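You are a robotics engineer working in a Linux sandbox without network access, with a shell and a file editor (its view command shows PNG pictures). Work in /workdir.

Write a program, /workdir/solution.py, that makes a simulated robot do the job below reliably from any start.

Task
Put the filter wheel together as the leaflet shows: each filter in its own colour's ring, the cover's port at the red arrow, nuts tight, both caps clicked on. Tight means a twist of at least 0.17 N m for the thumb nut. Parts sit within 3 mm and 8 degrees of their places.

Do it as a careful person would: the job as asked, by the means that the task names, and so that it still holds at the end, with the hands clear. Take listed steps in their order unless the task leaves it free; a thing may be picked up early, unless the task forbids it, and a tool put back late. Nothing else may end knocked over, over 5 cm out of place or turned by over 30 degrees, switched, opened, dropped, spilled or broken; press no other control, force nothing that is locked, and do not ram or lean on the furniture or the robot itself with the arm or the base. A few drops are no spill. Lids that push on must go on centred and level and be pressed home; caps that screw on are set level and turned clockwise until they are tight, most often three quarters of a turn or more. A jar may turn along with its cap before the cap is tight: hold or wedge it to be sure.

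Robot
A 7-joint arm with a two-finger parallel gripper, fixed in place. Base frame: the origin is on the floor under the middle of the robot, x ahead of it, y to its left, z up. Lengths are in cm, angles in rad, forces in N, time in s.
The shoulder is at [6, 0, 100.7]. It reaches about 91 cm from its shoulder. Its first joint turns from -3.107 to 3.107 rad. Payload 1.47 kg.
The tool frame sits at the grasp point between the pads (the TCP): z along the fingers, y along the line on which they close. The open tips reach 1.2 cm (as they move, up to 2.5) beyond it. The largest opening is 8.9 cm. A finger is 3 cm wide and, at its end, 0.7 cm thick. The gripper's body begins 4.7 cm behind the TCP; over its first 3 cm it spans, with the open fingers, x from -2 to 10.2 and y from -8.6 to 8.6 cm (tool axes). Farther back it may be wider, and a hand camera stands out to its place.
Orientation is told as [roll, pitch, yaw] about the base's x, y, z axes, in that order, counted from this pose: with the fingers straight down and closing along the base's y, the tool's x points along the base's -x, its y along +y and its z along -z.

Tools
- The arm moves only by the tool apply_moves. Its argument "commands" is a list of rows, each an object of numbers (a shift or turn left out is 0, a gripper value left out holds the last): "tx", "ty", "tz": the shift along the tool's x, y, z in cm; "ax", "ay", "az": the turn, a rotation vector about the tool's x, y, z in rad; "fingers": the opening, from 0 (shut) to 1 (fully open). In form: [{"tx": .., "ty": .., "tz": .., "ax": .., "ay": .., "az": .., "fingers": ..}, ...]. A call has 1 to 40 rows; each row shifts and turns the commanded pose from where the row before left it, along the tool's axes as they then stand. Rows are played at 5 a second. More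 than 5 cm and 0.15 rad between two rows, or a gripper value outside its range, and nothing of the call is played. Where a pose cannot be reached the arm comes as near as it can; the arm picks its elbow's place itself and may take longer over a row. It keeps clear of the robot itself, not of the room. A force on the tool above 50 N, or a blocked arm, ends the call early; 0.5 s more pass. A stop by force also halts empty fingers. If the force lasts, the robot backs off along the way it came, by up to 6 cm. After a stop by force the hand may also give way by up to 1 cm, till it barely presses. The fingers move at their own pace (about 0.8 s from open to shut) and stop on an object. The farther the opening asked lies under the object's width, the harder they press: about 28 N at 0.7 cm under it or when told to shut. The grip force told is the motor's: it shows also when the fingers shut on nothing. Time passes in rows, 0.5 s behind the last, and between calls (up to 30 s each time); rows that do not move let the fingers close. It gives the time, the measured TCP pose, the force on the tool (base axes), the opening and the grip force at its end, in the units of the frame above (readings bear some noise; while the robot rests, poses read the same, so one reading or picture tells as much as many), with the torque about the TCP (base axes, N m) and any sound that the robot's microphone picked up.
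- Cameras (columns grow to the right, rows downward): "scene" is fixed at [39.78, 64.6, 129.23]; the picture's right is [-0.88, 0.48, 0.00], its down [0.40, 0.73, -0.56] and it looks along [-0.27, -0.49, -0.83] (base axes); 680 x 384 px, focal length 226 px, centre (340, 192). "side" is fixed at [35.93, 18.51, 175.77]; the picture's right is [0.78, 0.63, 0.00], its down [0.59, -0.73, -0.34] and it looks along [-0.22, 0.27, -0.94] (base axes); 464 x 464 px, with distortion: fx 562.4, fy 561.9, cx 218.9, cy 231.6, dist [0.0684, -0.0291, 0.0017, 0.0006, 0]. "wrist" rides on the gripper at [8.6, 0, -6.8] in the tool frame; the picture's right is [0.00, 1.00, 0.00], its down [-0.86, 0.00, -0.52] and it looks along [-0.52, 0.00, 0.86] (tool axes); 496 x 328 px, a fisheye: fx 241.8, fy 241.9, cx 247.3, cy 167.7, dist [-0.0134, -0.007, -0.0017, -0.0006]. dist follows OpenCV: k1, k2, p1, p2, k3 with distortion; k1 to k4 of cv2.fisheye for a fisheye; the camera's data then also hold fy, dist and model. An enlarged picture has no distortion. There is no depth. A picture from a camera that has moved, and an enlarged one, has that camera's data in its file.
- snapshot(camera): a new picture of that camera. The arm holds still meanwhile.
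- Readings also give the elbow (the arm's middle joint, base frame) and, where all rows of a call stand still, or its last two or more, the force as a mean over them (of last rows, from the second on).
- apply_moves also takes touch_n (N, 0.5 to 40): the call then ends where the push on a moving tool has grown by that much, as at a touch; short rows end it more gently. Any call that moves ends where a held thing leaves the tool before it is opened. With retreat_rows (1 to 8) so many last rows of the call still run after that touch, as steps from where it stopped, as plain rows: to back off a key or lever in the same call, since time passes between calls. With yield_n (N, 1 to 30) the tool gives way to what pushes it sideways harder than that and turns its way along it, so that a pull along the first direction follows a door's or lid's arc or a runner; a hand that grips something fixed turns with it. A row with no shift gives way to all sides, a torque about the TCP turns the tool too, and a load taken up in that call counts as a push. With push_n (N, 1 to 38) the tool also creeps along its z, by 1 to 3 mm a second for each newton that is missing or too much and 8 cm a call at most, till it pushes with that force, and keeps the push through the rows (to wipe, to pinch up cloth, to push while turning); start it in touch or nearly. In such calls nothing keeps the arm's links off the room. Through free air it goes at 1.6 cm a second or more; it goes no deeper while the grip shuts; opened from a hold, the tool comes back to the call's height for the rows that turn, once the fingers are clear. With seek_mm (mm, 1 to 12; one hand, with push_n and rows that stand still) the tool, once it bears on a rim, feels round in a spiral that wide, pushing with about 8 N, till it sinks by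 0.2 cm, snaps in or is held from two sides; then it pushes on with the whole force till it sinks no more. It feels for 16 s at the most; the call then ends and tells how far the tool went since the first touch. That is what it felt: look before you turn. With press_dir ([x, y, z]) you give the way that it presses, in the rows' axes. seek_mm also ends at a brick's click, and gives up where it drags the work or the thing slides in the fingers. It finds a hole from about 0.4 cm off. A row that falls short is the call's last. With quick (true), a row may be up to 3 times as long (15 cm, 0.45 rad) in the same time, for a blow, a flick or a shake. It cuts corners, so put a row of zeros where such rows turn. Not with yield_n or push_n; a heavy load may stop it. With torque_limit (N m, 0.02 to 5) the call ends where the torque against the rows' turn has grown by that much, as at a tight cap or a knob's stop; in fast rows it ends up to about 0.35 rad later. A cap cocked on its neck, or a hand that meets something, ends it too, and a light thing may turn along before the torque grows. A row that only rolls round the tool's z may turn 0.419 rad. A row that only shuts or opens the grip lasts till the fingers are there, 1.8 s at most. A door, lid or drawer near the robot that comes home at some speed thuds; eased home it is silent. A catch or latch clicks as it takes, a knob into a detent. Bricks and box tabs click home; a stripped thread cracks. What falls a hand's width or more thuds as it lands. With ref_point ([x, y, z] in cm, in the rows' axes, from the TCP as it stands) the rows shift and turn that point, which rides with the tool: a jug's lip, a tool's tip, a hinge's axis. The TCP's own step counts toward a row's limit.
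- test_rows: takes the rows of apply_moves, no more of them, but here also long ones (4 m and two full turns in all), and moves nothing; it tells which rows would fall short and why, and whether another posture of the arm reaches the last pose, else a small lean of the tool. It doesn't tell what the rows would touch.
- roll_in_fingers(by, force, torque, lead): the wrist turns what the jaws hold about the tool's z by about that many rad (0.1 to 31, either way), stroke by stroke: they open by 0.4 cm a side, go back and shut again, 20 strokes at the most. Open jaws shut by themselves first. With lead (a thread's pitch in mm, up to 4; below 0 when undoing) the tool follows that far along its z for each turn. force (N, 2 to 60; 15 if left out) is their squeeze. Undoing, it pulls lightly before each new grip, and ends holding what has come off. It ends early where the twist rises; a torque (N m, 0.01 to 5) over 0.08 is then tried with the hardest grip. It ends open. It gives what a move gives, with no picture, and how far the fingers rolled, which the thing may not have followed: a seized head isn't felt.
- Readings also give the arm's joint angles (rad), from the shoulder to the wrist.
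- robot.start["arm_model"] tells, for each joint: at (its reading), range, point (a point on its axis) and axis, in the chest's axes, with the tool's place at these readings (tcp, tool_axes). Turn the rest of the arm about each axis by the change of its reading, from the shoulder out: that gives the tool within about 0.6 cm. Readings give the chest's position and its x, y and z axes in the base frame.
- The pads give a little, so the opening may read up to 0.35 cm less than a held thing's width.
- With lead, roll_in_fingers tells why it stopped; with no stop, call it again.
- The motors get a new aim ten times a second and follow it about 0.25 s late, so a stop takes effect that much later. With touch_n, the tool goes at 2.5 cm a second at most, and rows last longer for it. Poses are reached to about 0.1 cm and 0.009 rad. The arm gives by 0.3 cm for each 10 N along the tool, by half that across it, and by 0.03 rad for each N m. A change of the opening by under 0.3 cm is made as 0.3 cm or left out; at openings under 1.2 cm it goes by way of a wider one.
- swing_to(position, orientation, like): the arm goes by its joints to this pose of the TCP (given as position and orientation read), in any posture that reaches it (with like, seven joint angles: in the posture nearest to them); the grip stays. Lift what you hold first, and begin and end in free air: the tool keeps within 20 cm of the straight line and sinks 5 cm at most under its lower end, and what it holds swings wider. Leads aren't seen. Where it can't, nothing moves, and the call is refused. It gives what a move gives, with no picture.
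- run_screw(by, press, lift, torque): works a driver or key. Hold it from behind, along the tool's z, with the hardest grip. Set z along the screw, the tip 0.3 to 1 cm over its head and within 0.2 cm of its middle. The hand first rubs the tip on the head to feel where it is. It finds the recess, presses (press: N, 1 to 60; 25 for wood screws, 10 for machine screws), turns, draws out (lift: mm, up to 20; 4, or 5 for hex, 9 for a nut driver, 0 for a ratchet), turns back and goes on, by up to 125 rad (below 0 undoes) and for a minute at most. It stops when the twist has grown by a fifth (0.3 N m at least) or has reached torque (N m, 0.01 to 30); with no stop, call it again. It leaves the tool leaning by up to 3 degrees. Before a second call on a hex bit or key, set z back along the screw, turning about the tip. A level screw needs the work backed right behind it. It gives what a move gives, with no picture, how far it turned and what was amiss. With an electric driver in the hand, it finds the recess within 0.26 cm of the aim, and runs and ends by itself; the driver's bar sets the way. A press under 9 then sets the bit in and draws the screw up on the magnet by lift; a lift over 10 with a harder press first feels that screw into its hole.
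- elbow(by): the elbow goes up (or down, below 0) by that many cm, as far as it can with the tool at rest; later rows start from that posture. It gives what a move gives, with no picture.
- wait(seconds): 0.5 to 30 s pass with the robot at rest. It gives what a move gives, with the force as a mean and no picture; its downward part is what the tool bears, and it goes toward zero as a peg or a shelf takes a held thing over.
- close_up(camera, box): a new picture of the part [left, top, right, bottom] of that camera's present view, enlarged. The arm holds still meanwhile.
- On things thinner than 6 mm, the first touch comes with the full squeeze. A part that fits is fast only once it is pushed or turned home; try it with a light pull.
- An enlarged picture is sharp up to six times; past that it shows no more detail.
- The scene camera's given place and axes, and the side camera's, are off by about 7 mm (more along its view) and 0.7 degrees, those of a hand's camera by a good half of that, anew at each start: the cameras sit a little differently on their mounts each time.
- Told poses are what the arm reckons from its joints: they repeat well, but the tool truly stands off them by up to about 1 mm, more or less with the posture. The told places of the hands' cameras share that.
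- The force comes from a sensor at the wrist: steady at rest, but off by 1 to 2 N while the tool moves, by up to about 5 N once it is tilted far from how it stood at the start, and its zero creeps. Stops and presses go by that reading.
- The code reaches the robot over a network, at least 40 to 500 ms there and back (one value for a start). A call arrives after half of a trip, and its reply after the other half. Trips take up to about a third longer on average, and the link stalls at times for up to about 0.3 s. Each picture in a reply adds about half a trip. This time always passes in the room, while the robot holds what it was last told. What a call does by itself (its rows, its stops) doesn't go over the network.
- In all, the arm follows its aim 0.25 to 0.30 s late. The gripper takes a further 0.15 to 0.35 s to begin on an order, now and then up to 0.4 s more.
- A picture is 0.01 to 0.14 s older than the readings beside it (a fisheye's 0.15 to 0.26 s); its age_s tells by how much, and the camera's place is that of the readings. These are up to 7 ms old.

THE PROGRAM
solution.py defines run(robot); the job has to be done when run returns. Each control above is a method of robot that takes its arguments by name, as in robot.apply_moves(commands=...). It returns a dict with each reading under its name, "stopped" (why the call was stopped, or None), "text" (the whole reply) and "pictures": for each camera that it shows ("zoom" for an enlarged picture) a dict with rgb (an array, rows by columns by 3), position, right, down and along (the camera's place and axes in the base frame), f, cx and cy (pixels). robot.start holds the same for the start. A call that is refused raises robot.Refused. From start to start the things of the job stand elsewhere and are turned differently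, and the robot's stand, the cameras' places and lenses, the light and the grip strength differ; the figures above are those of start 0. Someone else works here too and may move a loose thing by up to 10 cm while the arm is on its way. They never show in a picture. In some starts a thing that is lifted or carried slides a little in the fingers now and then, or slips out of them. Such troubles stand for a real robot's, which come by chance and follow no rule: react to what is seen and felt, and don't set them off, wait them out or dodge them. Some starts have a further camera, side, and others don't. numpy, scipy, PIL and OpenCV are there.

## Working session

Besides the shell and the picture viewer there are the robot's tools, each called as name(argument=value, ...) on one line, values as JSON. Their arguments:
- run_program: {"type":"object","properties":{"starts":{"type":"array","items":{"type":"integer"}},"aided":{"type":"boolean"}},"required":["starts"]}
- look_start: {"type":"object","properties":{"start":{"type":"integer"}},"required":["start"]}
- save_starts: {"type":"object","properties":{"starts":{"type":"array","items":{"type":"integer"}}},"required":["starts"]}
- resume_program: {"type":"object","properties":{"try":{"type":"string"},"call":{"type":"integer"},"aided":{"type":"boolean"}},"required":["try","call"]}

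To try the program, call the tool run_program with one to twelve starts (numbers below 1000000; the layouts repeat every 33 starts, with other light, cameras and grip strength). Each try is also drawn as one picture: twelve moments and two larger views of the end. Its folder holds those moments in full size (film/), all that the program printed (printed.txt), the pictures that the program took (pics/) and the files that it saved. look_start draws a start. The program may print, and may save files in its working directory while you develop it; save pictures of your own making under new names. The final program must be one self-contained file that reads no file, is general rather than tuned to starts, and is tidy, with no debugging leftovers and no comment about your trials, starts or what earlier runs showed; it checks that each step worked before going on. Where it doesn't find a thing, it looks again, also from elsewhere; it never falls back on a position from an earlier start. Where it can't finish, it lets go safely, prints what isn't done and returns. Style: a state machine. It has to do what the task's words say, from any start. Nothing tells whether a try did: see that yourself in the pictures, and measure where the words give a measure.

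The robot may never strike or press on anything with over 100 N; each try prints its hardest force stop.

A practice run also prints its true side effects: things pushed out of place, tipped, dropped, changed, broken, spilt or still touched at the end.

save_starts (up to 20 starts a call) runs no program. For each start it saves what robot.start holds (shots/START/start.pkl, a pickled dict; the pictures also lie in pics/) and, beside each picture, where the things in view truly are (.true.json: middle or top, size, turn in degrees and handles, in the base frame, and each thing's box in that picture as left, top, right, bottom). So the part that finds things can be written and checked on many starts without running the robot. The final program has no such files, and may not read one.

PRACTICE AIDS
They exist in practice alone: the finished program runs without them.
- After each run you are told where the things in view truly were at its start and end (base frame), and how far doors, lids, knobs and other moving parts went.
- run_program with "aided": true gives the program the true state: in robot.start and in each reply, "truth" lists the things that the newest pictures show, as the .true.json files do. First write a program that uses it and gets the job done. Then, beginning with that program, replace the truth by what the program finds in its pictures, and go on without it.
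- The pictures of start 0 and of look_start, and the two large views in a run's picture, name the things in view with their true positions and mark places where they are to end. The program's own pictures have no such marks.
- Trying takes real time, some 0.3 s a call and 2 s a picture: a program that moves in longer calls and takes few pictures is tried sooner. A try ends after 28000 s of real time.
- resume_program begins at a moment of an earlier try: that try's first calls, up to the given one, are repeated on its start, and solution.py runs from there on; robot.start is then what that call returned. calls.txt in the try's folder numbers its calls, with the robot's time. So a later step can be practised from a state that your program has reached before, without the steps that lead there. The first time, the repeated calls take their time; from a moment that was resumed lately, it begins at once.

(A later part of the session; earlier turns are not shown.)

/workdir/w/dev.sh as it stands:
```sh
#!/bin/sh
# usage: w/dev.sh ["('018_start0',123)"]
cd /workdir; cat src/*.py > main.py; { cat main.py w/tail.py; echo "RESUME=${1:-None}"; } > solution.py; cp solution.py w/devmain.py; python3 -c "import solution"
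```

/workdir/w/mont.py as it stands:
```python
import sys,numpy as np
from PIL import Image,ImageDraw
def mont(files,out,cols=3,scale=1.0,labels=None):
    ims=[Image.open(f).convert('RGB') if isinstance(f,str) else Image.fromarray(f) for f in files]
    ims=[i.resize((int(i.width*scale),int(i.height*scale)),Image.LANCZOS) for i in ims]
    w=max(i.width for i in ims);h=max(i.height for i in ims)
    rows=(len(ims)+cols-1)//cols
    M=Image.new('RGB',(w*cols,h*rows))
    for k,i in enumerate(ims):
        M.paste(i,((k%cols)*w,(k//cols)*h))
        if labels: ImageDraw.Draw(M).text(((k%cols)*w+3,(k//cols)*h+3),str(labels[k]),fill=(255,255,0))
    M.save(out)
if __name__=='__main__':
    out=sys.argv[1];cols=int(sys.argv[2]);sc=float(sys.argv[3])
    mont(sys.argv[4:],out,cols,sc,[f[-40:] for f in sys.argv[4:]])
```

```bash
cd /workdir; sed -n 281,530p src/60*; cat w/tail.py; cat w/rl.py; cat w/tr.py
```

```text
        self.hold = None

    def set_down(self, route):
        """Sets the held part on the nearest free spot within easy reach."""
        arm, bench = self.arm, self.bench
        outline = np.r_[hand_outline(self.kind.width + 1.2), self.hold(self.kind.outline)]
        if self.take_lean:
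            outline = np.r_[outline, Box((-13, -5, -30), (0, 5, -19)).outline()]  # the wrist hangs low
        start = upright(np.r_[self.part.pose.p[:2], bench.height], (arm.aim @ self.hold).yaw)
        poses = [start.shifted(share * (spot - start.p) * [1, 1, 0]) for spot in bench.spots for share in np.linspace(0, 1, 12)]

        def cost(pose):
            cramped = max(0, 2.0 - bench.clearance((pose @ self.hold.inv)(outline)).min())
            far = max(0, arm.reach(pose(self.kind.grip)) - (self.UPRIGHT_REACH - 3))
            return np.linalg.norm(pose.p - start.p) + 30 * (cramped + far)

        pose = min(poses, key=cost)
        goal = pose @ self.hold.inv
        arm.move(*route(goal, self.hold(self.kind.outline)), step=2.0)
        self.check_hold()
        arm.move(goal.at_height(arm.aim.p[2]), goal.raised(-1.2), touch_n=self.TOUCH - 1, step=0.3)
        self.check_hold()
        self.let_go(pose)

    def bring_nearer(self):
        self.set_down(self.scout.low_route)
        return State.APPROACH

    def carry(self):
        route = self.scout.low_route(self.seating(self.step.mouth + 2.5), self.hold(self.kind.outline))
        arrived = self.arm.move(*route, step=2.1, still=3)
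        self.check_hold()
        if not arrived:
            raise Trouble("the way to the seat was cut short")
        return State.ALIGN

    # ---- seating it

    def seating(self, lift):
        """The tool's pose that holds the part upright, `lift` cm above its seat."""
        seat = self.seat
        if self.kind.is_round:
            seat = upright(seat.p, (hand_down(seat.p, self.place_yaw) @ self.hold).yaw)
        return seat.raised(lift) @ self.hold.inv

    def lift_of_part(self):
        """How far the held part is above its final place."""
        return self.seat.inv((self.arm.tool @ self.hold).p)[2]

    def measure_hold(self, view):
        """Finds how the part sits in the fingers, where it may have slid or turned."""
        kind, tool, free = self.kind, view.tool, not self.kind.is_round
        result = fit([view], kind.shape, tool @ self.hold, (0.03, 0.02, 0.08, 0.004, 0.004, 0.01 * free), (0.12, 0.08, 0.05), frame=tool.R)
        if result.support < 0.85:
            middle = Pose(self.hold(kind.grip))
            slides = itertools.product((-0.6, -0.3, 0, 0.3, 0.6), (-0.6, -0.3, 0, 0.3, 0.6, 0.9), (-0.1, 0, 0.1) if free else (0,))
            starts = [tool @ middle @ Pose((x, 0, z), turn(yaw * UP)) @ middle.inv @ self.hold for x, z, yaw in slides]
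            slid = best_fit([view], kind.shape, starts, (0.3, 0.03 + 0.4 * free, 0.3, 0.004 + 0.02 * free, 0.05, 0.05 * free),
                            reaches=(0.25, 0.15, 0.08, 0.05), frame=tool.R)
            result = slid if slid.support > result.support + 0.08 else result
        if result.support < 0.55:
            raise Trouble("it cannot be seen how the part sits in the fingers")
        self.hold = tool.inv @ result.pose

    def measure_seat(self, view):
        """Corrects the place of the assembly by what shows of it round the seat."""
        bench, base = self.bench, self.bench.the(BASE)
        view = view.behind([(self.kind.shape, view.tool @ self.hold)])
        mark = bench.the(COVER) if self.kind is NUT else bench.the(DISC) if self.kind is COVER else self.step.host
        slack = (0.2, 0.2, 0.02, 0, 0, 0.03 if mark.kind is DISC else 0.002)
        result = self.scout.fit_part(view, mark, [mark.pose], slack, reaches=(0.25, 0.15, 0.08, 0.05))
        if result.count > 30 and result.support < 0.5:
            self.base_in_doubt = True
            raise Trouble("the seat is not where it was")
        if result.count > 30:
            bench.shift_assembly(result.pose.p - mark.pose.p)
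            mark.pose = Pose(mark.pose.p, result.pose.R)
        if self.kind is NUT:
            starts = [base.pose.shifted([x, y, 0]) for x in (-0.1, 0, 0.1) for y in (-0.1, 0, 0.1)]
            stud = best_fit([view], stud_shape(self.step.seat.p[0]), starts, (0.05, 0.05, 0.01, 0, 0, 0), reaches=(0.1, 0.07, 0.05), prior=base.pose)
            if stud.count > 28 and stud.support > 0.6:
                bench.shift_assembly(stud.pose.p - base.pose.p)

    def align(self):
        """Looks at the part and its seat together, and again from nearer, bringing the one straight above the other."""
        for lift, within in ((self.step.mouth + 1.2, 0.16), (self.step.mouth + 0.25, 0.04)):
            around = self.seat(self.kind.outline * [1.2, 1.2, 0] + 1.5 * unit(self.kind.outline * [1, 1, 0]))
            view = self.camera.close(np.r_[(self.arm.tool @ self.hold)(self.kind.outline), around])
            self.measure_hold(view)
            self.measure_seat(view)
            goal = self.seating(lift)
            try:
                self.arm.go(goal.at_height(max(goal.p[2], self.arm.aim.p[2])), goal, within=within, touch_n=self.TOUCH, step=0.5)
            finally:
                self.check_hold()
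        return State.INSERT

    def insert(self):
        arm, step, rest = self.arm, self.step, self.step.rest
        if self.kind is FILTER:
            rest = max(rest, step.mouth - (self.hold.p[2] - tip_depth(arm.opening)))  # the fingertips meet the disc
            if rest > step.mouth - 0.15:
                raise Trouble("the filter sits too high in the fingers")
        deep_enough = rest + min(0.22, 0.6 * (step.mouth - rest))
        arm.move(self.seating(rest - 0.35), touch_n=self.TOUCH + 3 * (not self.kind.is_round), step=0.15)
        if self.holding() and self.lift_of_part() > deep_enough and (self.misses or self.kind is NUT):
            arm.note(self.robot.apply_moves(commands=[{"tz": 0.0}] * 5, push_n=8, seek_mm=3))
        self.check_hold()
        if self.lift_of_part() > deep_enough + 0.05 * self.misses:
            return self.try_again("the part does not go in")
        if self.kind in (NUT, SHAFT_CAP, DUST_CAP):
            return State.START_NUT if self.kind is NUT else State.PRESS
        self.let_go(self.seat)
        return State.CHECK

    def try_again(self, reason):
        self.misses += 1
        self.arm.move(self.arm.aim.raised(max(0.0, self.step.mouth + 2.5 - self.lift_of_part())), step=0.5, still=3)
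        self.check_hold()
        if self.misses > 2:
            raise Trouble(reason)
        return State.ALIGN

    def press(self):
        """Pushes a cap home while holding it, and listens for its click."""
        self.arm.move(self.arm.aim.raised(-1.0), touch_n=15, step=0.12)
        clicked = any(sound in str(self.arm.reading.get("heard")) for sound in ("snap", "click"))
        self.let_go(self.seat)
        return State.CHECK if clicked else State.TAMP

    def tamp(self):
        """Presses a part home from above, with the shut fingertips."""
        arm = self.arm
        top = hand_down(self.seat.p + (self.kind.height + tip_depth(0.0)) * UP, hand_yaw(arm.aim))
        arm.go(arm.aim.at_height(top.p[2] + 2.0), top.raised(2.0), step=1.0)
        arm.set_fingers(0.0)
        arm.move(top.raised(-1.3), touch_n=8 if self.kind is FILTER else 28, step=0.15)
        arm.go(top.raised(1.0), step=1.0)
        arm.set_fingers(self.kind.width + 0.7)
        self.tamped = True
        return State.CHECK

    def start_nut(self):
        """Turns the nut onto its stud without letting go, and makes sure by a light pull that it has caught."""
        arm, ease = self.arm, -0.06 * UP
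        for _ in range(3):
            start = arm.aim.shifted(ease)
            axis = Pose((start @ self.hold).p)
            arm.move(*(axis @ upright(-angle / (2 * np.pi) * self.NUT_PITCH * UP, -angle) @ axis.inv @ start
                       for angle in np.arange(0, 1.41, 0.139)), still=3)
            ease = arm.force * [1, 1, 0] * self.GIVE
        arm.move(arm.aim.shifted(ease))
        if arm.move(arm.aim.raised(0.4), touch_n=4, step=0.08):
            return self.try_again("the nut does not catch its thread")
        self.check_hold()
        self.let_go(self.seat.raised(self.step.rest))
        return State.TIGHTEN

    def tighten(self):
        """Rolls the nut down until the twist rises twice running."""
        arm, twists, stops = self.arm, list(self.NUT_TWISTS), 0
        for _ in range(10):
            arm.go(arm.aim)
            pose = self.find_on_seat(0.02)
            lift = self.seat.inv(pose.p)[2]
            if stops == 2:
                if lift > 0.3:
                    raise Trouble("the nut jams on its way down")
                return State.FINISH_STEP
            arm.go(self.gripping(upright(pose.p), hand_yaw(arm.aim)), within=0.06)
            by = np.clip(2 * np.pi * lift / self.NUT_PITCH + 5, 7, 31)
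            arm.note(self.robot.roll_in_fingers(by=float(by), force=15, torque=twists[0], lead=10 * self.NUT_PITCH))
            stops = stops + 1 if "twist" in str(arm.reading["stopped"]) else 0
            if not stops and lift < 0.14 and len(twists) > 1:
                twists.pop(0)
        raise Trouble("the nut does not get tight")

    def find_on_seat(self, lean):
        """Looks for the part on or above its seat, and gives its pose."""
        seat, kind, mouth = self.seat, self.kind, self.step.mouth
        view = self.camera.close(np.r_[seat(kind.outline), seat.raised(mouth)(kind.outline)])
        starts = [seat.raised(lift) for lift in np.arange(0, mouth + 0.1, 0.25)]
        slack = (0.06, 0.06, 0.3, lean, lean, 0 if kind.is_round else 0.05)
        result = self.scout.fit_part(view, self.part, starts, slack, reaches=(0.2, 0.12, 0.08, 0.05))
        self.part.pose, self.part.there = (result.pose, True) if result.support > 0.6 else (seat, False)
        if not self.part.there:
            raise Trouble("the part is not on its seat")
        return result.pose

    def check(self):
        """Lifts the hand off the part and sees whether that sits in its place."""
        self.arm.go(self.arm.aim.at_height(self.gripping(self.seat, 0.0).p[2] + 3.0), step=1.0)
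        off = self.seat.inv @ self.find_on_seat(0.04)
        may_tamp = self.kind.is_round and not self.tamped
        if may_tamp and (off.p[2] > 0.18 or off.tilt > 0.06):
            return State.TAMP
        if np.linalg.norm(off.p[:2]) > 0.25 or off.p[2] > 0.3 or off.tilt > 0.1 or (not self.kind.is_round and abs(off.yaw) > 0.08):
            raise Trouble("the part does not sit right")
        return State.FINISH_STEP

    def finish_step(self):
        self.part.pose = upright(self.part.pose.p, self.part.pose.yaw).at_height(self.seat.p[2])
        self.part.mounted, self.troubles = True, 0
        self.steps.pop(0)
        return State.APPROACH if self.steps else State.RETIRE

    # ---- troubles and the end

    def clear_hand(self):
        """Puts back what the hand holds, and lifts it above all the parts."""
        if self.hold is not None and self.holding():
            self.set_down(self.scout.route)
        self.hold = None
        if self.steps and self.arm.asked_opening < self.kind.width:
            self.arm.set_fingers(self.kind.width + 1.2)
        if self.bench.height is not None:
            self.arm.go(self.arm.aim.at_height(max(self.arm.aim.p[2], self.scout.cruise_height())), step=2.0)

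    def recover(self):
        self.clear_hand()
        if self.steps is None:
            return State.SURVEY
        if self.base_in_doubt:
            self.visit(self.bench.the(BASE), 19.0)
            self.base_in_doubt = False
        return State.APPROACH

    def search(self):
        part = self.part
        if not self.scout.seek_near(part.pose.p) and not part.there:
            raise Trouble("the part is not to be found")
        if part.kind is DISC:
            self.visit(part, 0.0)
            part.pose = self.turn_to_pin_hole([self.camera.close(part.pose(DISC.outline))], part.pose)
        return State.APPROACH

    def retire(self):
        self.clear_hand()
        self.arm.go(Pose(self.arm.within(self.arm.aim.p, 60.0), self.arm.aim.R).raised(6.0))
        return State.DONE


def run(robot):
    Job(robot).run()


# ======================= DEV HARNESS (not part of the final program) =======================
import pickle, time, os, sys, traceback
np.set_printoptions(precision=2, suppress=True, linewidth=200)
_STD=('time_s','position','orientation','wrist_force','torque','grip_width','grasp_force','joint angles','elbow','chest position','chest axes','mean force','stops so far')
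_CONST={n:globals()[n] for n in ('BASE','DISC','COVER','FILTER','SHAFT_CAP','NUT','DUST_CAP','LEAFLET')}
_TR=[None]
def say(*a):
    if _TR[0]: print(*a,file=_TR[0],flush=True)
def _strip(r):
    if isinstance(r,dict) and r.get('pictures'):
        r=dict(r); r['pictures']={k:{**{a:b for a,b in p.items() if a!='rgb'},'shape':p['rgb'].shape} for k,p in r['pictures'].items()}
    return r
class Logged:
    def __init__(s,robot,n=0):
        s._r=robot; s.start=robot.start; s.Refused=robot.Refused; s.n=n; s.f=open('log.pkl','wb'); s.truth=None
        pickle.dump((n,'start',{},_strip(robot.start)),s.f); s.real=0
    def __getattr__(s,name):
        def call(**kw):
            t=time.time()
            try: r=getattr(s._r,name)(**kw)
            except s.Refused as e:
                say(f'  #{s.n} {name} REFUSED {e}'); pickle.dump((s.n,name,kw,str(e)),s.f); raise
            s.n+=1; pickle.dump((s.n,name,kw,_strip(r)),s.f); s.f.flush(); s.real+=time.time()-t
            if r.get('truth'): s.truth=r['truth']
            o={k:v for k,v in kw.items() if k not in('commands','like','camera')}
            if 'position' in r and name not in('snapshot','close_up'):
                ex=[l[:110] for l in r['text'].split('\n') if l.split(':')[0] not in _STD and not l.startswith('joints allow')]
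                say(f"  #{s.n} {name}[{len(kw.get('commands',[]))}] {o if name!='swing_to' and o else ''} t={r['time_s']} p={r['position']} o={r['orientation']} F={r.get('mean force',r['wrist_force'])} w={r['grip_width']}/{r['grasp_force']} j={np.array(r['joint angles'])} {ex or ''} ({time.time()-t:.0f}s)")
            else: say(f"  #{s.n} {name} {o} {r['text'][:160] if name=='test_rows' and 'would fall short' in r else ''} ({time.time()-t:.0f}s)")
            return r
        return call
class _P(pickle.Pickler):
    def persistent_id(s,o):
        if isinstance(o,Logged): return 'robot'
        if isinstance(o,np.ndarray) and o.dtype==np.uint8 and o.ndim==3: return ('img',o.shape)
        for n,c in _CONST.items():
            if o is c: return n
    def reducer_override(s,o):
        if isinstance(o,type) and globals().get(o.__name__) is o: return (eval,(f"__import__('builtins')._DEV['{o.__name__}']",))
        return NotImplemented
def _load(path,robot):
    import builtins; builtins._DEV=globals()
    class U(pickle.Unpickler):
        def persistent_load(s,n): return robot if n=='robot' else np.zeros(n[1],np.uint8) if isinstance(n,tuple) else _CONST[n]
    return U(open(path,'rb')).load()
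def _name(shape):
    return next((n for n,c in _CONST.items() if getattr(c,'shape',c) is shape),'shape')
_depth=[0]; _R=[None]
def draw(v,items,im=None):
    im=v.lens['rgb'].copy() if im is None else im
    for shape,pose in items:
        P=pose(shape.edges(pose.inv(v.camera.p))[:,0])
        if len(P):
            P=P[v.sees(P)]
            for u in v.pixels(P): cv2.circle(im,(int(u[0]*16),int(u[1]*16)),16,(255,0,255),-1,cv2.LINE_AA,4)
    return im
def _traced(f):
    def g(views,shape,*a,**k):
        _depth[0]+=1
        try: r=f(views,shape,*a,**k)
        finally: _depth[0]-=1
        if not _depth[0] and _R[0] is not None:
            who=sys._getframe(1).f_code.co_name
            if who=='fit_part': who=sys._getframe(2).f_code.co_name
            if who=='<dictcomp>': who='identify'
            if who not in('<listcomp>','calibrate_on_part') and not(who=='identify' and r.support<.62): say(f"      {who} {_name(shape)} s={r.support:.2f} n={r.count} p={r.pose.p} yaw={np.degrees(r.pose.yaw):.1f} tilt={r.pose.tilt:.3f}")
        return r
    return g
fit=_traced(fit); best_fit=_traced(best_fit)
def _hook(cls,name):
    f=getattr(cls,name)
    def g(job,*a,**k):
        if sys._getframe(1).f_code.co_name=='run':
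            R=job.robot; os.makedirs('states',exist_ok=True)
            with open(f'states/{R.n:04d}_{name}.pkl','wb') as o: _P(o).dump((name,job.__dict__))
            say(f"== {name.upper()} @{R.n} [{job.steps[0].name if job.steps else ''}] real {time.time()-_T0:.0f}s (calls {R.real:.0f}s)"+(f" hold={job.hold.p} {turn_of(job.hold.R@FINGERS_DOWN)}" if getattr(job,'hold',None) is not None else ''))
            try: return f(job,*a,**k)
            except Trouble as e: say('!! TROUBLE',e); raise
        return f(job,*a,**k)
    setattr(cls,name,g)
for _s in State:
    if hasattr(Job,_s.name.lower()): _hook(Job,_s.name.lower())
_T0=time.time()
def run(robot):
    import glob
    _TR[0]=open('trace.txt','w'); R=_R[0]=Logged(robot,RESUME[1] if RESUME else 0)
    try:
        if RESUME:
            name,d=_load(sorted(glob.glob(f'/workdir/runs/{RESUME[0]}/states/{RESUME[1]:04d}_{RESUME[2] if len(RESUME)>2 else ""}*'))[0],R)
            job=Job.__new__(Job); job.__dict__.update(d); job.state=State[name.upper()]
        else: job=Job(R)
        job.run()
    except Exception: say(traceback.format_exc()); raise
    finally: say(f'END real {time.time()-_T0:.0f}s calls {R.n}')
"""load a dev run: calls, views, states"""
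import sys,pickle,glob,os,json; sys.path[:0]=['/workdir','/workdir/w']
import numpy as np, cv2
exec(open('/workdir/main.py').read()); exec(open('/workdir/w/tail.py').read()); RESUME=None
from mont import mont
def calls(run):
    f=open(f'/workdir/runs/{run}/log.pkl','rb'); L={}
    while True:
        try: n,name,kw,r=pickle.load(f)
        except (EOFError,pickle.UnpicklingError): return L
        if not isinstance(r,str): L[n]=(name,kw,r)
import functools
@functools.lru_cache(None)
def picmap(run):
    ns=[n for n,(name,kw,r) in calls(run).items() if name in('snapshot','close_up')]
    fs=sorted((f for f in glob.glob(f'/workdir/runs/{run}/pics/*_[zw]*.png') if int(os.path.basename(f).split('_')[0])>0),key=lambda f:int(os.path.basename(f).split('_')[0]))
    if len(fs)!=len(ns): print('pic count',len(fs),len(ns))
    return dict(zip(ns[::-1],fs[::-1]))
def picfile(run,n): return picmap(run)[n]
def with_rgb(run,n,r):
    if r.get('pictures'):
        r=dict(r); r['pictures']={k:dict(p) for k,p in r['pictures'].items()}
        for k,p in r['pictures'].items():
            fs=[picfile(run,n)] if n in picmap(run) else glob.glob(f'/workdir/runs/{run}/pics/000_{k}.png')
            p['rgb']=cv2.imread(fs[0])[...,::-1].copy() if fs else np.zeros(p['shape'],np.uint8)
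    return r
class Replay:
    class Refused(Exception): pass
    def __init__(s,run,n):
        s.run,s.L,s.n=run,calls(run),n; s.start=with_rgb(run,0,s.L[min(s.L)][2])
    def __getattr__(s,name):
        def call(**kw):
            s.n+=1; was,_,r=s.L[s.n]
            assert was==name,(s.n,was,name)
            return with_rgb(s.run,s.n,r)
        return call
def job_at(run,n,name=''):
    """the job as it was at the last state that began at or before call n"""
    fs=[f for f in glob.glob(f'/workdir/runs/{run}/states/*_{name}*.pkl') if int(os.path.basename(f)[:4])<=n]
    f=max(fs,key=lambda f:(int(os.path.basename(f)[:4]),os.path.getmtime(f)))
    R=Replay(run,int(os.path.basename(f)[:4])); nm,d=_load(f,R)
    job=Job.__new__(Job); job.__dict__.update(d); job.began=nm; return job
def view_at(job,n):
    R=job.robot; name,kw,r=R.L[n]; r=with_rgb(R.run,n,r)
    job.arm.reading=next(R.L[k][2] for k in range(n-1,-1,-1) if k in R.L and 'position' in R.L[k][2] and R.L[k][0] not in('snapshot','close_up','test_rows'))
    v=job.camera._view(r['pictures']['wrist' if name=='snapshot' else 'zoom']); v.truth=r.get('truth'); return v
def sheet(ims,cols=3,w=420,out='/workdir/w/a.png'):
    ims=[cv2.resize(i,(w,int(w*i.shape[0]/i.shape[1])),interpolation=cv2.INTER_AREA) for i in ims]
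    rows=[]
    for k in range(0,len(ims),cols):
        r=ims[k:k+cols]; h=max(i.shape[0] for i in r)
        rows.append(np.hstack([np.pad(i,((0,h-i.shape[0]),(0,0),(0,0))) for i in r]+[np.zeros((h,w,3),np.uint8)]*(cols-len(r))))
    cv2.imwrite(out,np.vstack(rows)[...,::-1])
def pics(run,ns,**k):
    ims=[]
    for n in ns:
        im=cv2.imread(picfile(run,n))[...,::-1].copy()
        cv2.putText(im,str(n),(5,int(im.shape[1]/14)),0,im.shape[1]/450,(255,255,0),2); ims.append(im)
    sheet(ims,**k)
import sys,re
# usage: tr.py run from to [maxlen] [-j]
run,a,b=sys.argv[1],int(sys.argv[2]),int(sys.argv[3]); n=0
for l in open(f'/workdir/runs/{run}/trace.txt'):
    m=re.match(r'  #(\d+)',l)
    if m: n=int(m.group(1))
    if a<=n<=b:
        l=l.rstrip()
        if '-j' not in sys.argv: l=re.sub(r' j=\[[^\]]*\]','',l)
        if 'test_rows {}  (' in l or ('close_up' in l and '-p' not in sys.argv) or 'calibrate_on_part' in l or ('identify' in l and float(re.search(r's=([\d.]+)',l).group(1))<0.68): continue
        l=re.sub(r'stopped in row (\d+): the force on the tool changed.*',r'TOUCH@\1',l); l=re.sub(r' real .*?\)','',l)
        l=re.sub(r' \(\d+s\)$','',l).replace('apply_moves','mv').replace("'",'').replace(', ',',').replace('  ',' ')
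        l=re.sub(r'o=\[-?0.00?\d?,-?0.00?\d?,','o=[',l); l=re.sub(r'\{box:.*?\}','',l)
        print(l[:230])
```

```bash
cd /workdir; sh w/dev.sh; ls runs | tail -8; nproc
```

```text
014_start0
015_start0
016_start0
017_start0
018_start0
018_start1
018_start2
018_start28
2
```

run_program(starts=[0,2,28,23,8,31], aided=true)

```text
start 0: the program ran to its end; ended at 999 s after 357 calls; force stops 0; side effects: none; picture: runs/019_start0/film.png
truly, at the start (base frame, cm): filter wheel base middle [13.7, 43.4, 78.6], turned 1.0 degrees; filter disc middle [-14.8, 36.6, 75.0], turned -89.0 degrees; camera filter middle [32.7, 42.2, 74.7], turned -4.0 degrees; camera filter middle [30.7, 33.2, 74.7], turned 74.0 degrees; camera filter middle [53.5, 38.9, 74.7], turned 174.0 degrees; camera filter middle [39.7, 43.4, 74.7], turned 20.0 degrees; camera filter middle [36.2, 35.7, 74.7], turned -112.0 degrees; camera filter middle [17.6, 30.5, 74.7], turned 109.0 degrees; wheel cover middle [-8.7, 54.6, 77.1], turned 1.0 degrees; shaft cap middle [31.6, 50.6, 74.6], turned -60.0 degrees; thumb nut middle [35.9, 49.5, 74.7], turned -7.0 degrees; thumb nut middle [42.8, 57.8, 74.7], turned 2.0 degrees; dust cap middle [28.3, 57.7, 74.6], turned -79.0 degrees
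truly, at the end (base frame, cm): filter wheel base middle [13.6, 43.4, 78.6], turned 1.0 degrees; filter disc middle [13.6, 43.4, 79.4], turned 1.0 degrees; camera filter middle [13.8, 38.8, 79.3], turned -3.0 degrees; camera filter middle [17.5, 41.2, 79.3], turned 84.0 degrees; camera filter middle [17.5, 45.6, 79.3], turned -155.0 degrees; camera filter middle [13.5, 47.9, 79.3], turned 21.0 degrees; camera filter middle [9.7, 45.5, 79.3], turned -92.0 degrees; camera filter middle [9.8, 41.0, 79.3], turned 110.0 degrees; wheel cover middle [13.6, 43.5, 81.1], turned 1.0 degrees; shaft cap middle [13.6, 43.4, 81.0], turned -59.0 degrees; thumb nut middle [22.1, 43.6, 83.1], turned 21.0 degrees; thumb nut middle [5.1, 43.2, 83.1], turned 53.0 degrees; dust cap middle [13.7, 39.0, 83.8], turned -78.0 degrees; leaflet middle [4.8, 77.8, 87.3], turned 12.0 degrees
thumb nut 2: the part has slipped out of the fingers
The filter wheel is put together.

start 2: the program ran to its end; ended at 1591 s after 793 calls; force stops 0; side effects: none; picture: runs/019_start2/film.png
truly, at the start (base frame, cm): filter wheel base middle [16.5, 49.8, 78.6], turned -89.0 degrees; filter disc middle [-2.4, 33.5, 75.0], turned 58.0 degrees; camera filter middle [32.9, 49.2, 74.7], turned -39.0 degrees; camera filter middle [17.6, 34.9, 74.7], turned 132.0 degrees; camera filter middle [55.7, 36.8, 74.7], turned 178.0 degrees; camera filter middle [54.2, 53.6, 74.7], turned 152.0 degrees; camera filter middle [31.6, 29.5, 74.7], turned -123.0 degrees; camera filter middle [37.2, 38.9, 74.7], turned -74.0 degrees; wheel cover middle [-5.4, 61.6, 77.1], turned 1.0 degrees; shaft cap middle [29.5, 39.5, 74.6], turned -9.0 degrees; thumb nut middle [43.5, 58.3, 74.7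], turned 28.0 degrees; thumb nut middle [41.4, 51.9, 74.7], turned -130.0 degrees; dust cap middle [34.9, 57.2, 74.6], turned 98.0 degrees; leaflet middle [29.6, 75.1, 87.3], turned 4.0 degrees
truly, at the end (base frame, cm): filter wheel base middle [16.5, 49.7, 78.6], turned -89.0 degrees; filter disc middle [16.5, 49.7, 79.4], turned -89.0 degrees; camera filter middle [12.0, 49.7, 79.3], turned -38.0 degrees; camera filter middle [14.3, 45.9, 79.3], turned 154.0 degrees; camera filter middle [18.8, 45.9, 79.3], turned 180.0 degrees; camera filter middle [21.0, 49.9, 79.3], turned 152.0 degrees; camera filter middle [18.7, 53.7, 79.3], turned -122.0 degrees; camera filter middle [14.2, 53.6, 79.3], turned -74.0 degrees; wheel cover middle [16.6, 49.8, 81.1], turned -89.0 degrees; shaft cap middle [16.5, 49.7, 81.0], turned -7.0 degrees; thumb nut middle [16.7, 41.2, 83.1], turned 12.0 degrees; thumb nut middle [41.4, 51.9, 74.7], turned -130.0 degrees; dust cap middle [34.9, 57.2, 74.6], turned 98.0 degrees
thumb nut 1: the part is not on its seat
thumb nut 1: the part is not to be found
thumb nut 1: the part is not to be found
thumb nut 1: the part is not to be found
thumb nut 1: the part is not to be found
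thumb nut 1: the part is not to be found
thumb nut 1: the part is not to be found
thumb nut 1: the part is not to be found
thumb nut 1: the part is not to be found
thumb nut 1: the part is not to be found
Not done: thumb nut 1, thumb nut 2, dust cap

start 28: the program ran to its end; ended at 980 s after 321 calls; force stops 0; side effects: none; picture: runs/019_start28/film.png
truly, at the start (base frame, cm): filter wheel base middle [13.3, 46.7, 78.6], turned 3.0 degrees; filter disc middle [-14.4, 33.4, 75.0], turned 156.0 degrees; camera filter middle [36.6, 31.9, 74.7], turned 31.0 degrees; camera filter middle [17.7, 34.4, 74.7], turned 88.0 degrees; camera filter middle [34.5, 48.4, 74.7], turned 11.0 degrees; camera filter middle [44.1, 54.4, 74.7], turned -156.0 degrees; camera filter middle [28.1, 32.9, 74.7], turned -2.0 degrees; camera filter middle [18.4, 28.1, 74.7], turned 80.0 degrees; wheel cover middle [-13.6, 55.2, 77.1], turned 13.0 degrees; shaft cap middle [29.6, 41.6, 74.6], turned -9.0 degrees; thumb nut middle [32.5, 54.2, 74.7], turned -79.0 degrees; thumb nut middle [28.2, 45.5, 74.7], turned 1.0 degrees; dust cap middle [24.8, 61.2, 74.6], turned -159.0 degrees
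truly, at the end (base frame, cm): filter wheel base middle [13.3, 46.6, 78.6], turned 3.0 degrees; filter disc middle [13.3, 46.6, 79.4], turned 3.0 degrees; camera filter middle [13.5, 42.2, 79.3], turned 34.0 degrees; camera filter middle [17.3, 44.6, 79.3], turned 93.0 degrees; camera filter middle [17.0, 49.0, 79.3], turned 35.0 degrees; camera filter middle [13.0, 51.1, 79.3], turned -153.0 degrees; camera filter middle [9.2, 48.7, 79.3], turned 1.0 degrees; camera filter middle [9.5, 44.1, 79.3], turned 83.0 degrees; wheel cover middle [13.3, 46.7, 81.1], turned 3.0 degrees; shaft cap middle [13.3, 46.6, 81.0], turned -7.0 degrees; thumb nut middle [4.8, 46.2, 83.1], turned -30.0 degrees; thumb nut middle [21.8, 47.0, 83.1], turned 72.0 degrees; dust cap middle [13.5, 42.2, 83.8], turned -156.0 degrees; leaflet middle [20.5, 77.5, 87.3], turned 3.0 degrees
The filter wheel is put together.

start 23: the program ran to its end; ended at 1125 s after 417 calls; force stops 0; side effects: none; picture: runs/019_start23/film.png
truly, at the start (base frame, cm): filter wheel base middle [12.2, 50.3, 78.6], turned -176.0 degrees; filter disc middle [-11.6, 50.8, 75.0], turned -176.0 degrees; camera filter middle [41.3, 53.9, 74.7], turned 75.0 degrees; camera filter middle [28.9, 49.0, 74.7], turned -147.0 degrees; camera filter middle [45.7, 48.9, 74.7], turned -16.0 degrees; camera filter middle [48.1, 54.6, 74.7], turned -43.0 degrees; camera filter middle [35.8, 45.5, 74.7], turned -176.0 degrees; camera filter middle [33.8, 55.6, 74.7], turned 135.0 degrees; wheel cover middle [-5.5, 70.4, 77.1], turned -11.0 degrees; shaft cap middle [28.1, 68.6, 74.6], turned -138.0 degrees; thumb nut middle [38.2, 66.3, 74.7], turned 18.0 degrees; thumb nut middle [36.8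, 77.4, 74.7], turned 155.0 degrees; dust cap middle [19.2, 71.1, 74.6], turned -159.0 degrees
truly, at the end (base frame, cm): filter wheel base middle [12.2, 50.3, 78.6], turned -176.0 degrees; filter disc middle [12.2, 50.3, 79.4], turned -177.0 degrees; camera filter middle [12.0, 54.9, 79.3], turned 78.0 degrees; camera filter middle [8.1, 52.4, 79.3], turned -136.0 degrees; camera filter middle [8.4, 47.9, 79.3], turned 7.0 degrees; camera filter middle [12.5, 45.9, 79.3], turned -39.0 degrees; camera filter middle [16.3, 48.3, 79.3], turned -152.0 degrees; camera filter middle [16.0, 52.8, 79.3], turned 148.0 degrees; wheel cover middle [12.3, 50.2, 81.1], turned -176.0 degrees; shaft cap middle [12.2, 50.3, 81.0], turned -134.0 degrees; thumb nut middle [3.7, 49.7, 83.1], turned 71.0 degrees; thumb nut middle [20.7, 50.8, 83.1], turned -178.0 degrees; dust cap middle [12.0, 54.7, 83.8], turned -154.0 degrees; leaflet middle [16.9, 92.6, 87.3], turned -4.0 degrees
filter 5: the part is not where it was
The filter wheel is put together.

start 8: the program ran to its end; ended at 1538 s after 782 calls; force stops 0; side effects: none; picture: runs/019_start8/film.png
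truly, at the start (base frame, cm): filter wheel base middle [18.0, 53.3, 78.6], turned -2.0 degrees; filter disc middle [-14.3, 44.4, 75.0], turned -158.0 degrees; camera filter middle [45.7, 41.4, 74.7], turned 92.0 degrees; camera filter middle [24.7, 41.0, 74.7], turned -163.0 degrees; camera filter middle [51.2, 44.2, 74.7], turned 98.0 degrees; camera filter middle [41.4, 62.3, 74.7], turned 72.0 degrees; camera filter middle [32.2, 41.8, 74.7], turned -148.0 degrees; camera filter middle [32.9, 50.0, 74.7], turned -145.0 degrees; wheel cover middle [-12.9, 69.2, 77.1], turned -178.0 degrees; shaft cap middle [34.7, 59.1, 74.6], turned 22.0 degrees; thumb nut middle [39.9, 55.5, 74.7], turned -128.0 degrees; thumb nut middle [47.9, 61.2, 74.7], turned 13.0 degrees; dust cap middle [36.0, 68.5, 74.6], turned -87.0 degrees
truly, at the end (base frame, cm): filter wheel base middle [18.2, 53.1, 78.6], turned -3.0 degrees; filter disc middle [18.1, 53.1, 79.4], turned -4.0 degrees; camera filter middle [17.9, 48.6, 79.3], turned 89.0 degrees; camera filter middle [21.8, 50.6, 79.3], turned -167.0 degrees; camera filter middle [22.2, 55.1, 79.3], turned 125.0 degrees; camera filter middle [18.4, 57.6, 79.3], turned 68.0 degrees; camera filter middle [14.4, 55.6, 79.3], turned -141.0 degrees; camera filter middle [14.0, 51.1, 79.3], turned -97.0 degrees; wheel cover middle [18.2, 53.0, 81.1], turned -3.0 degrees; shaft cap middle [18.2, 53.1, 81.0], turned 19.0 degrees; thumb nut middle [26.7, 52.7, 83.6], turned 46.0 degrees; thumb nut middle [47.9, 61.2, 74.7], turned 13.0 degrees; dust cap middle [36.0, 68.5, 74.6], turned -87.0 degrees
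filter 3: the fingers met something on the way down
thumb nut 1: the part is not on its seat
thumb nut 1: the part is not to be found
thumb nut 1: the part is not to be found
thumb nut 1: the part is not to be found
thumb nut 1: the part is not to be found
thumb nut 1: the part is not to be found
thumb nut 1: the part is not to be found
thumb nut 1: the part is not to be found
thumb nut 1: the part is not to be found
thumb nut 1: the part is not to be found
Not done: thumb nut 1, thumb nut 2, dust cap

start 31: the program ran to its end; ended at 1281 s after 630 calls; force stops 0; side effects: none; picture: runs/019_start31/film.png
truly, at the start (base frame, cm): filter wheel base middle [26.0, 36.7, 78.6], turned -178.0 degrees; filter disc middle [4.4, 31.5, 75.0], turned -52.0 degrees; camera filter middle [51.9, 48.6, 74.7], turned -33.0 degrees; camera filter middle [44.8, 32.3, 74.7], turned 30.0 degrees; camera filter middle [62.8, 40.6, 74.7], turned -63.0 degrees; camera filter middle [60.6, 46.0, 74.7], turned 145.0 degrees; camera filter middle [55.1, 40.7, 74.7], turned 24.0 degrees; camera filter middle [36.9, 53.0, 74.7], turned -101.0 degrees; wheel cover middle [-2.7, 51.8, 77.1], turned -174.0 degrees; shaft cap middle [45.9, 39.3, 74.6], turned -117.0 degrees; thumb nut middle [42.8, 61.2, 74.7], turned -8.0 degrees; thumb nut middle [57.9, 62.7, 74.7], turned -107.0 degrees; dust cap middle [43.3, 54.4, 74.6], turned 80.0 degrees
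truly, at the end (base frame, cm): filter wheel base middle [26.0, 36.7, 78.6], turned -178.0 degrees; filter disc middle [26.0, 36.7, 79.4], turned -175.0 degrees; camera filter middle [25.5, 41.2, 79.3], turned -29.0 degrees; camera filter middle [21.9, 38.6, 79.3], turned 72.0 degrees; camera filter middle [22.3, 34.1, 79.3], turned -18.0 degrees; camera filter middle [26.4, 32.2, 79.3], turned 143.0 degrees; camera filter middle [30.1, 34.8, 79.3], turned 28.0 degrees; camera filter middle [29.7, 39.3, 79.3], turned -96.0 degrees; wheel cover middle [26.1, 36.7, 81.1], turned -178.0 degrees; shaft cap middle [26.0, 36.7, 81.0], turned -115.0 degrees; thumb nut middle [17.5, 36.3, 83.1], turned 20.0 degrees; thumb nut middle [46.4, 44.3, 74.7], turned 9.0 degrees; dust cap middle [43.3, 54.4, 74.6], turned 80.0 degrees; leaflet middle [20.9, 77.1, 87.3], turned 4.0 degrees
looking round: the filter disc is not to be found
looking round: the filter disc is not to be found
looking round: the filter disc is not to be found
looking round: the filter disc is not to be found
looking round: the filter disc is not to be found
looking round: the filter disc is not to be found
filter 1: the fingers did not close on the part
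filter 1: the part is not where it was
cover: the part has slipped out of the fingers
thumb nut 2: the part has slipped out of the fingers
thumb nut 2: the part is not where it was
thumb nut 2: the part is not where it was
thumb nut 2: the part is not where it was
thumb nut 2: the part is not where it was
thumb nut 2: the part is not where it was
thumb nut 2: the part is not where it was
thumb nut 2: the part is not where it was
thumb nut 2: the part is not where it was
thumb nut 2: the part is not where it was
Not done: thumb nut 2, dust cap
```

```bash
cd /workdir; cp -r src w/src_019; for s in 0 2 28 23 8 31; do echo "--- $s"; grep -E "^(!!|END)" runs/019_start$s/trace.txt | uniq -c | head; done; grep -n "TROUBLE" runs/019_start2/trace.txt | head -3; grep -E "^==" runs/019_start2/trace.txt | cut -c1-70 | sed -n 55,75p
```

```text
--- 0
      1 !! TROUBLE the part has slipped out of the fingers
      1 END real 1591s calls 357
--- 2
      1 !! TROUBLE the part is not on its seat
      9 !! TROUBLE the part is not to be found
      1 END real 2090s calls 793
--- 28
      1 END real 1468s calls 321
--- 23
      1 !! TROUBLE the part is not where it was
      1 END real 1705s calls 417
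--- 8
      1 !! TROUBLE the fingers met something on the way down
      1 !! TROUBLE the part is not on its seat
      9 !! TROUBLE the part is not to be found
      1 END real 1861s calls 782
--- 31
      6 !! TROUBLE the filter disc is not to be found
      1 !! TROUBLE the fingers did not close on the part
      1 !! TROUBLE the part is not where it was
      2 !! TROUBLE the part has slipped out of the fingers
      9 !! TROUBLE the part is not where it was
      1 END real 1830s calls 630
459:!! TROUBLE the part is not on its seat
521:!! TROUBLE the part is not to be found
584:!! TROUBLE the part is not to be found
== CHECK @193 [filter 5] real 477s (calls 410s)
== FINISH_STEP @195 [filter 5] real 480s (calls 412s)
== APPROACH @195 [filter 6] real 480s (calls 412s)
== GRASP @198 [filter 6] real 486s (calls 417s)
== CARRY @204 [filter 6] real 497s (calls 428s) hold=[ 0.03 -0.    2.9
== ALIGN @205 [filter 6] real 506s (calls 436s) hold=[ 0.03 -0.    2.9
== INSERT @211 [filter 6] real 517s (calls 447s) hold=[0.01 0.   2.96]
== CHECK @213 [filter 6] real 523s (calls 452s)
== FINISH_STEP @215 [filter 6] real 525s (calls 455s)
== APPROACH @215 [cover] real 525s (calls 455s)
== GRASP @218 [cover] real 532s (calls 460s)
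== CARRY @223 [cover] real 540s (calls 468s) hold=[0.04 4.49 7.23] [ 0
== ALIGN @224 [cover] real 550s (calls 476s) hold=[0.04 4.49 7.23] [ 0
== INSERT @228 [cover] real 558s (calls 484s) hold=[0.04 4.48 7.26] [ 
== CHECK @230 [cover] real 565s (calls 492s)
== FINISH_STEP @232 [cover] real 569s (calls 495s)
== APPROACH @232 [thumb nut 1] real 569s (calls 495s)
== GRASP @235 [thumb nut 1] real 574s (calls 499s)
== CARRY @240 [thumb nut 1] real 583s (calls 507s) hold=[-0.05 -0.    
== ALIGN @241 [thumb nut 1] real 592s (calls 515s) hold=[-0.05 -0.    
== INSERT @248 [thumb nut 1] real 605s (calls 527s) hold=[-0.04 -0.01 
```

```bash
cd /workdir; python3 w/tr.py 019_start2 240 275 -p; echo; grep -n "TROUBLE" runs/019_start8/trace.txt | head -2; grep -E "^== (START_NUT|TIGHTEN)" runs/019_start8/trace.txt | cut -c1-50
```

```text
 #240 mv[4] {touch_n: 7.0} t=426.5 p=[43.58,58.2,77.89] o=[-0.524] F=[-0.1,0.4,-0.1] w=2.41/23.6 
== CARRY @240 [thumb nut 1] hold=[-0.05 -0.  2.93] [-0.  0.  -0.52]
 #241 mv[26] t=433.4 p=[16.68,41.21,88.82] o=[0.707] F=[-0.01,0.3,-0.49] w=2.41/22.8 
== ALIGN @241 [thumb nut 1] hold=[-0.05 -0.  2.93] [-0.  0.  -0.52]
 #242 close_up  
   measure_hold NUT s=0.99 n=101 p=[16.71 41.22 85.89] yaw=70.4 tilt=0.006
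   measure_seat COVER s=0.88 n=42 p=[16.79 49.88 77.97] yaw=-89.2 tilt=0.000
   measure_seat shape s=0.84 n=32 p=[16.72 49.85 73.96] yaw=-89.3 tilt=0.000
 #243 mv[7] {touch_n: 5.0} t=435.7 p=[16.81,41.24,87.62] o=[0.707] F=[0.08,0.5,-0.38] w=2.41/23.1 
 #244 mv[4] {touch_n: 5.0} t=437.1 p=[16.79,41.35,87.37] o=[0.707] F=[0.25,0.34,-0.2] w=2.41/22.5 
 #245 close_up  
   measure_hold NUT s=0.99 n=101 p=[16.82 41.38 84.44] yaw=70.5 tilt=0.005
   measure_seat COVER s=0.76 n=34 p=[16.75 49.94 77.96] yaw=-89.2 tilt=0.000
   measure_seat shape s=0.96 n=24 p=[16.71 49.87 73.96] yaw=-89.3 tilt=0.000
 #246 mv[6] {touch_n: 5.0} t=439.3 p=[16.78,41.49,86.39] o=[0.707] F=[-0.13,0.29,-0.19] w=2.41/22.8 
 #247 mv[4] {touch_n: 5.0} t=440.7 p=[16.8,41.39,86.45] o=[0.707] F=[-0.01,0.18,-0.25] w=2.41/23.7 
 #248 mv[4] {touch_n: 5.0} t=442.1 p=[16.8,41.39,86.46] o=[0.707] F=[-0.01,0.22,-0.31] w=2.41/23.0 
== INSERT @248 [thumb nut 1] hold=[-0.04 -0.01 2.93] [-0.  0.  -0.52]
 #249 mv[6] {touch_n: 5.0} t=443.8 p=[16.8,41.38,86.05] o=[0.707] F=[0.4,-1.1,-0.6] w=2.41/23.6 [TOUCH@6
== START_NUT @249 [thumb nut 1] hold=[-0.04 -0.01 2.93] [-0.  0.  -0.52]
 #250 mv[14] t=447.2 p=[16.81,41.27,85.88] o=[-0.683] F=[2.07,-6.29,0.21] w=2.41/23.6 
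 #251 mv[14] t=450.6 p=[16.72,41.29,85.9] o=[-0.002,-0.014,-2.068] F=[-1.56,-2.93,-3.08] w=2.41/23.2 
 #252 mv[14] t=454.0 p=[16.73,41.33,85.9] o=[2.826] F=[-2.15,1.53,-6.89] w=2.41/23.7 
 #253 mv[1] t=454.8 p=[16.73,41.33,85.9] o=[2.826] F=[-2.2,1.4,-6.9] w=2.41/23.4 
 #254 mv[6] {touch_n: 4} t=456.2 p=[16.81,41.31,85.87] o=[2.826] F=[-0.9,-1.1,-0.8] w=2.41/22.9 [TOUCH@4
 #255 mv[2] t=457.6 p=[16.78,41.4,85.88] o=[2.826] F=[-0.03,-0.37,-0.08] w=3.09/0.0 
== TIGHTEN @255 [thumb nut 1]
 #256 mv[4] t=459.0 p=[16.78,41.41,85.88] o=[2.826] F=[0.14,0.16,-0.11] w=3.09/0.1 
 #257 close_up  
   find_on_seat NUT s=0.94 n=124 p=[16.79 41.32 82.95] yaw=-89.3 tilt=0.013
 #258 mv[4] t=460.7 p=[16.76,41.42,85.67] o=[2.826] F=[0.16,0.13,0.03] w=3.09/0.1 
 #259 mv[4] t=462.1 p=[16.86,41.32,85.69] o=[2.826] F=[0.23,0.01,0.12] w=3.09/0.0 
 #260 mv[4] t=463.5 p=[16.78,41.3,85.72] o=[2.826] F=[0.38,0.17,0.07] w=3.09/0.0 
 #261 roll_in_fingers[0] {by: 31.0,force: 15,torque: 0.25,lead: 1.0} t=528.0 p=[16.84,41.26,85.65] o=[0.236] F=[-0.1,-0.24,-0.07] w=3.6/0.1 [fingers rolled: 10.978,strokes: 6]
 #262 mv[4] t=529.4 p=[16.84,41.26,85.65] o=[0.236] F=[-0.2,-0.06,-0.03] w=3.6/0.0 
 #263 close_up  
   find_on_seat NUT s=0.98 n=125 p=[16.8 41.26 82.8 ] yaw=-89.3 tilt=0.017
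 #264 mv[4] t=531.1 p=[16.73,41.3,85.51] o=[0.236] F=[0.31,0.21,0.11] w=3.6/0.1 
 #265 mv[4] t=532.5 p=[16.83,41.29,85.54] o=[0.236] F=[0.18,0.21,0.2] w=3.6/0.1 
 #266 roll_in_fingers[0] {by: 31.0,force: 15,torque: 0.25,lead: 1.0} t=592.3 p=[16.77,41.27,85.38] o=[-0.004,0.012,-1.051] F=[0.14,-0.23,0.6] w=3.6/0.2 [fingers rolled: 10.734,strokes: 6]
 #267 mv[4] t=593.7 p=[16.77,41.27,85.38] o=[-0.004,0.012,-1.051] F=[0.13,-0.12,0.57] w=3.6/0.1 
 #268 close_up  
   find_on_seat NUT s=0.90 n=124 p=[16.71 41.37 82.77] yaw=-89.3 tilt=0.016
 #269 mv[4] t=595.5 p=[16.7,41.37,85.5] o=[-1.051] F=[0.07,-0.08,0.44] w=3.6/0.1 
 #270 roll_in_fingers[0] {by: 30.511375218518285,force: 15,torque: 0.25,lead: 1.0} t=661.1 p=[16.74,41.22,85.41] o=[0.658] F=[0.15,-0.1,0.6] w=3.6/0.0 [fingers rolled: 10.856,strokes: 6]
 #271 mv[4] t=662.5 p=[16.74,41.22,85.41] o=[0.658] F=[0.08,-0.01,0.55] w=3.6/0.0 
 #272 close_up  
   find_on_seat NUT s=0.87 n=124 p=[16.84 41.29 82.33] yaw=-89.3 tilt=0.011
 #273 mv[4] t=664.3 p=[16.82,41.3,85.08] o=[0.658] F=[0.03,0.0,0.48] w=3.6/0.1 
 #274 roll_in_fingers[0] {by: 7.0,force: 15,torque: 0.25,lead: 1.0} t=731.5 p=[16.72,41.18,84.91] o=[-0.166] F=[-0.22,0.03,0.19] w=3.57/0.1 [fingers rolled: 6.999,strokes: 8]
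 #275 mv[4] t=732.9 p=[16.72,41.18,84.91] o=[-0.166] F=[-0.29,0.03,-0.04] w=3.57/0.1 

249:!! TROUBLE the fingers met something on the way down
481:!! TROUBLE the part is not on its seat
== START_NUT @276 [thumb nut 1] real 773s (calls 6
== TIGHTEN @282 [thumb nut 1] real 812s (calls 723
```

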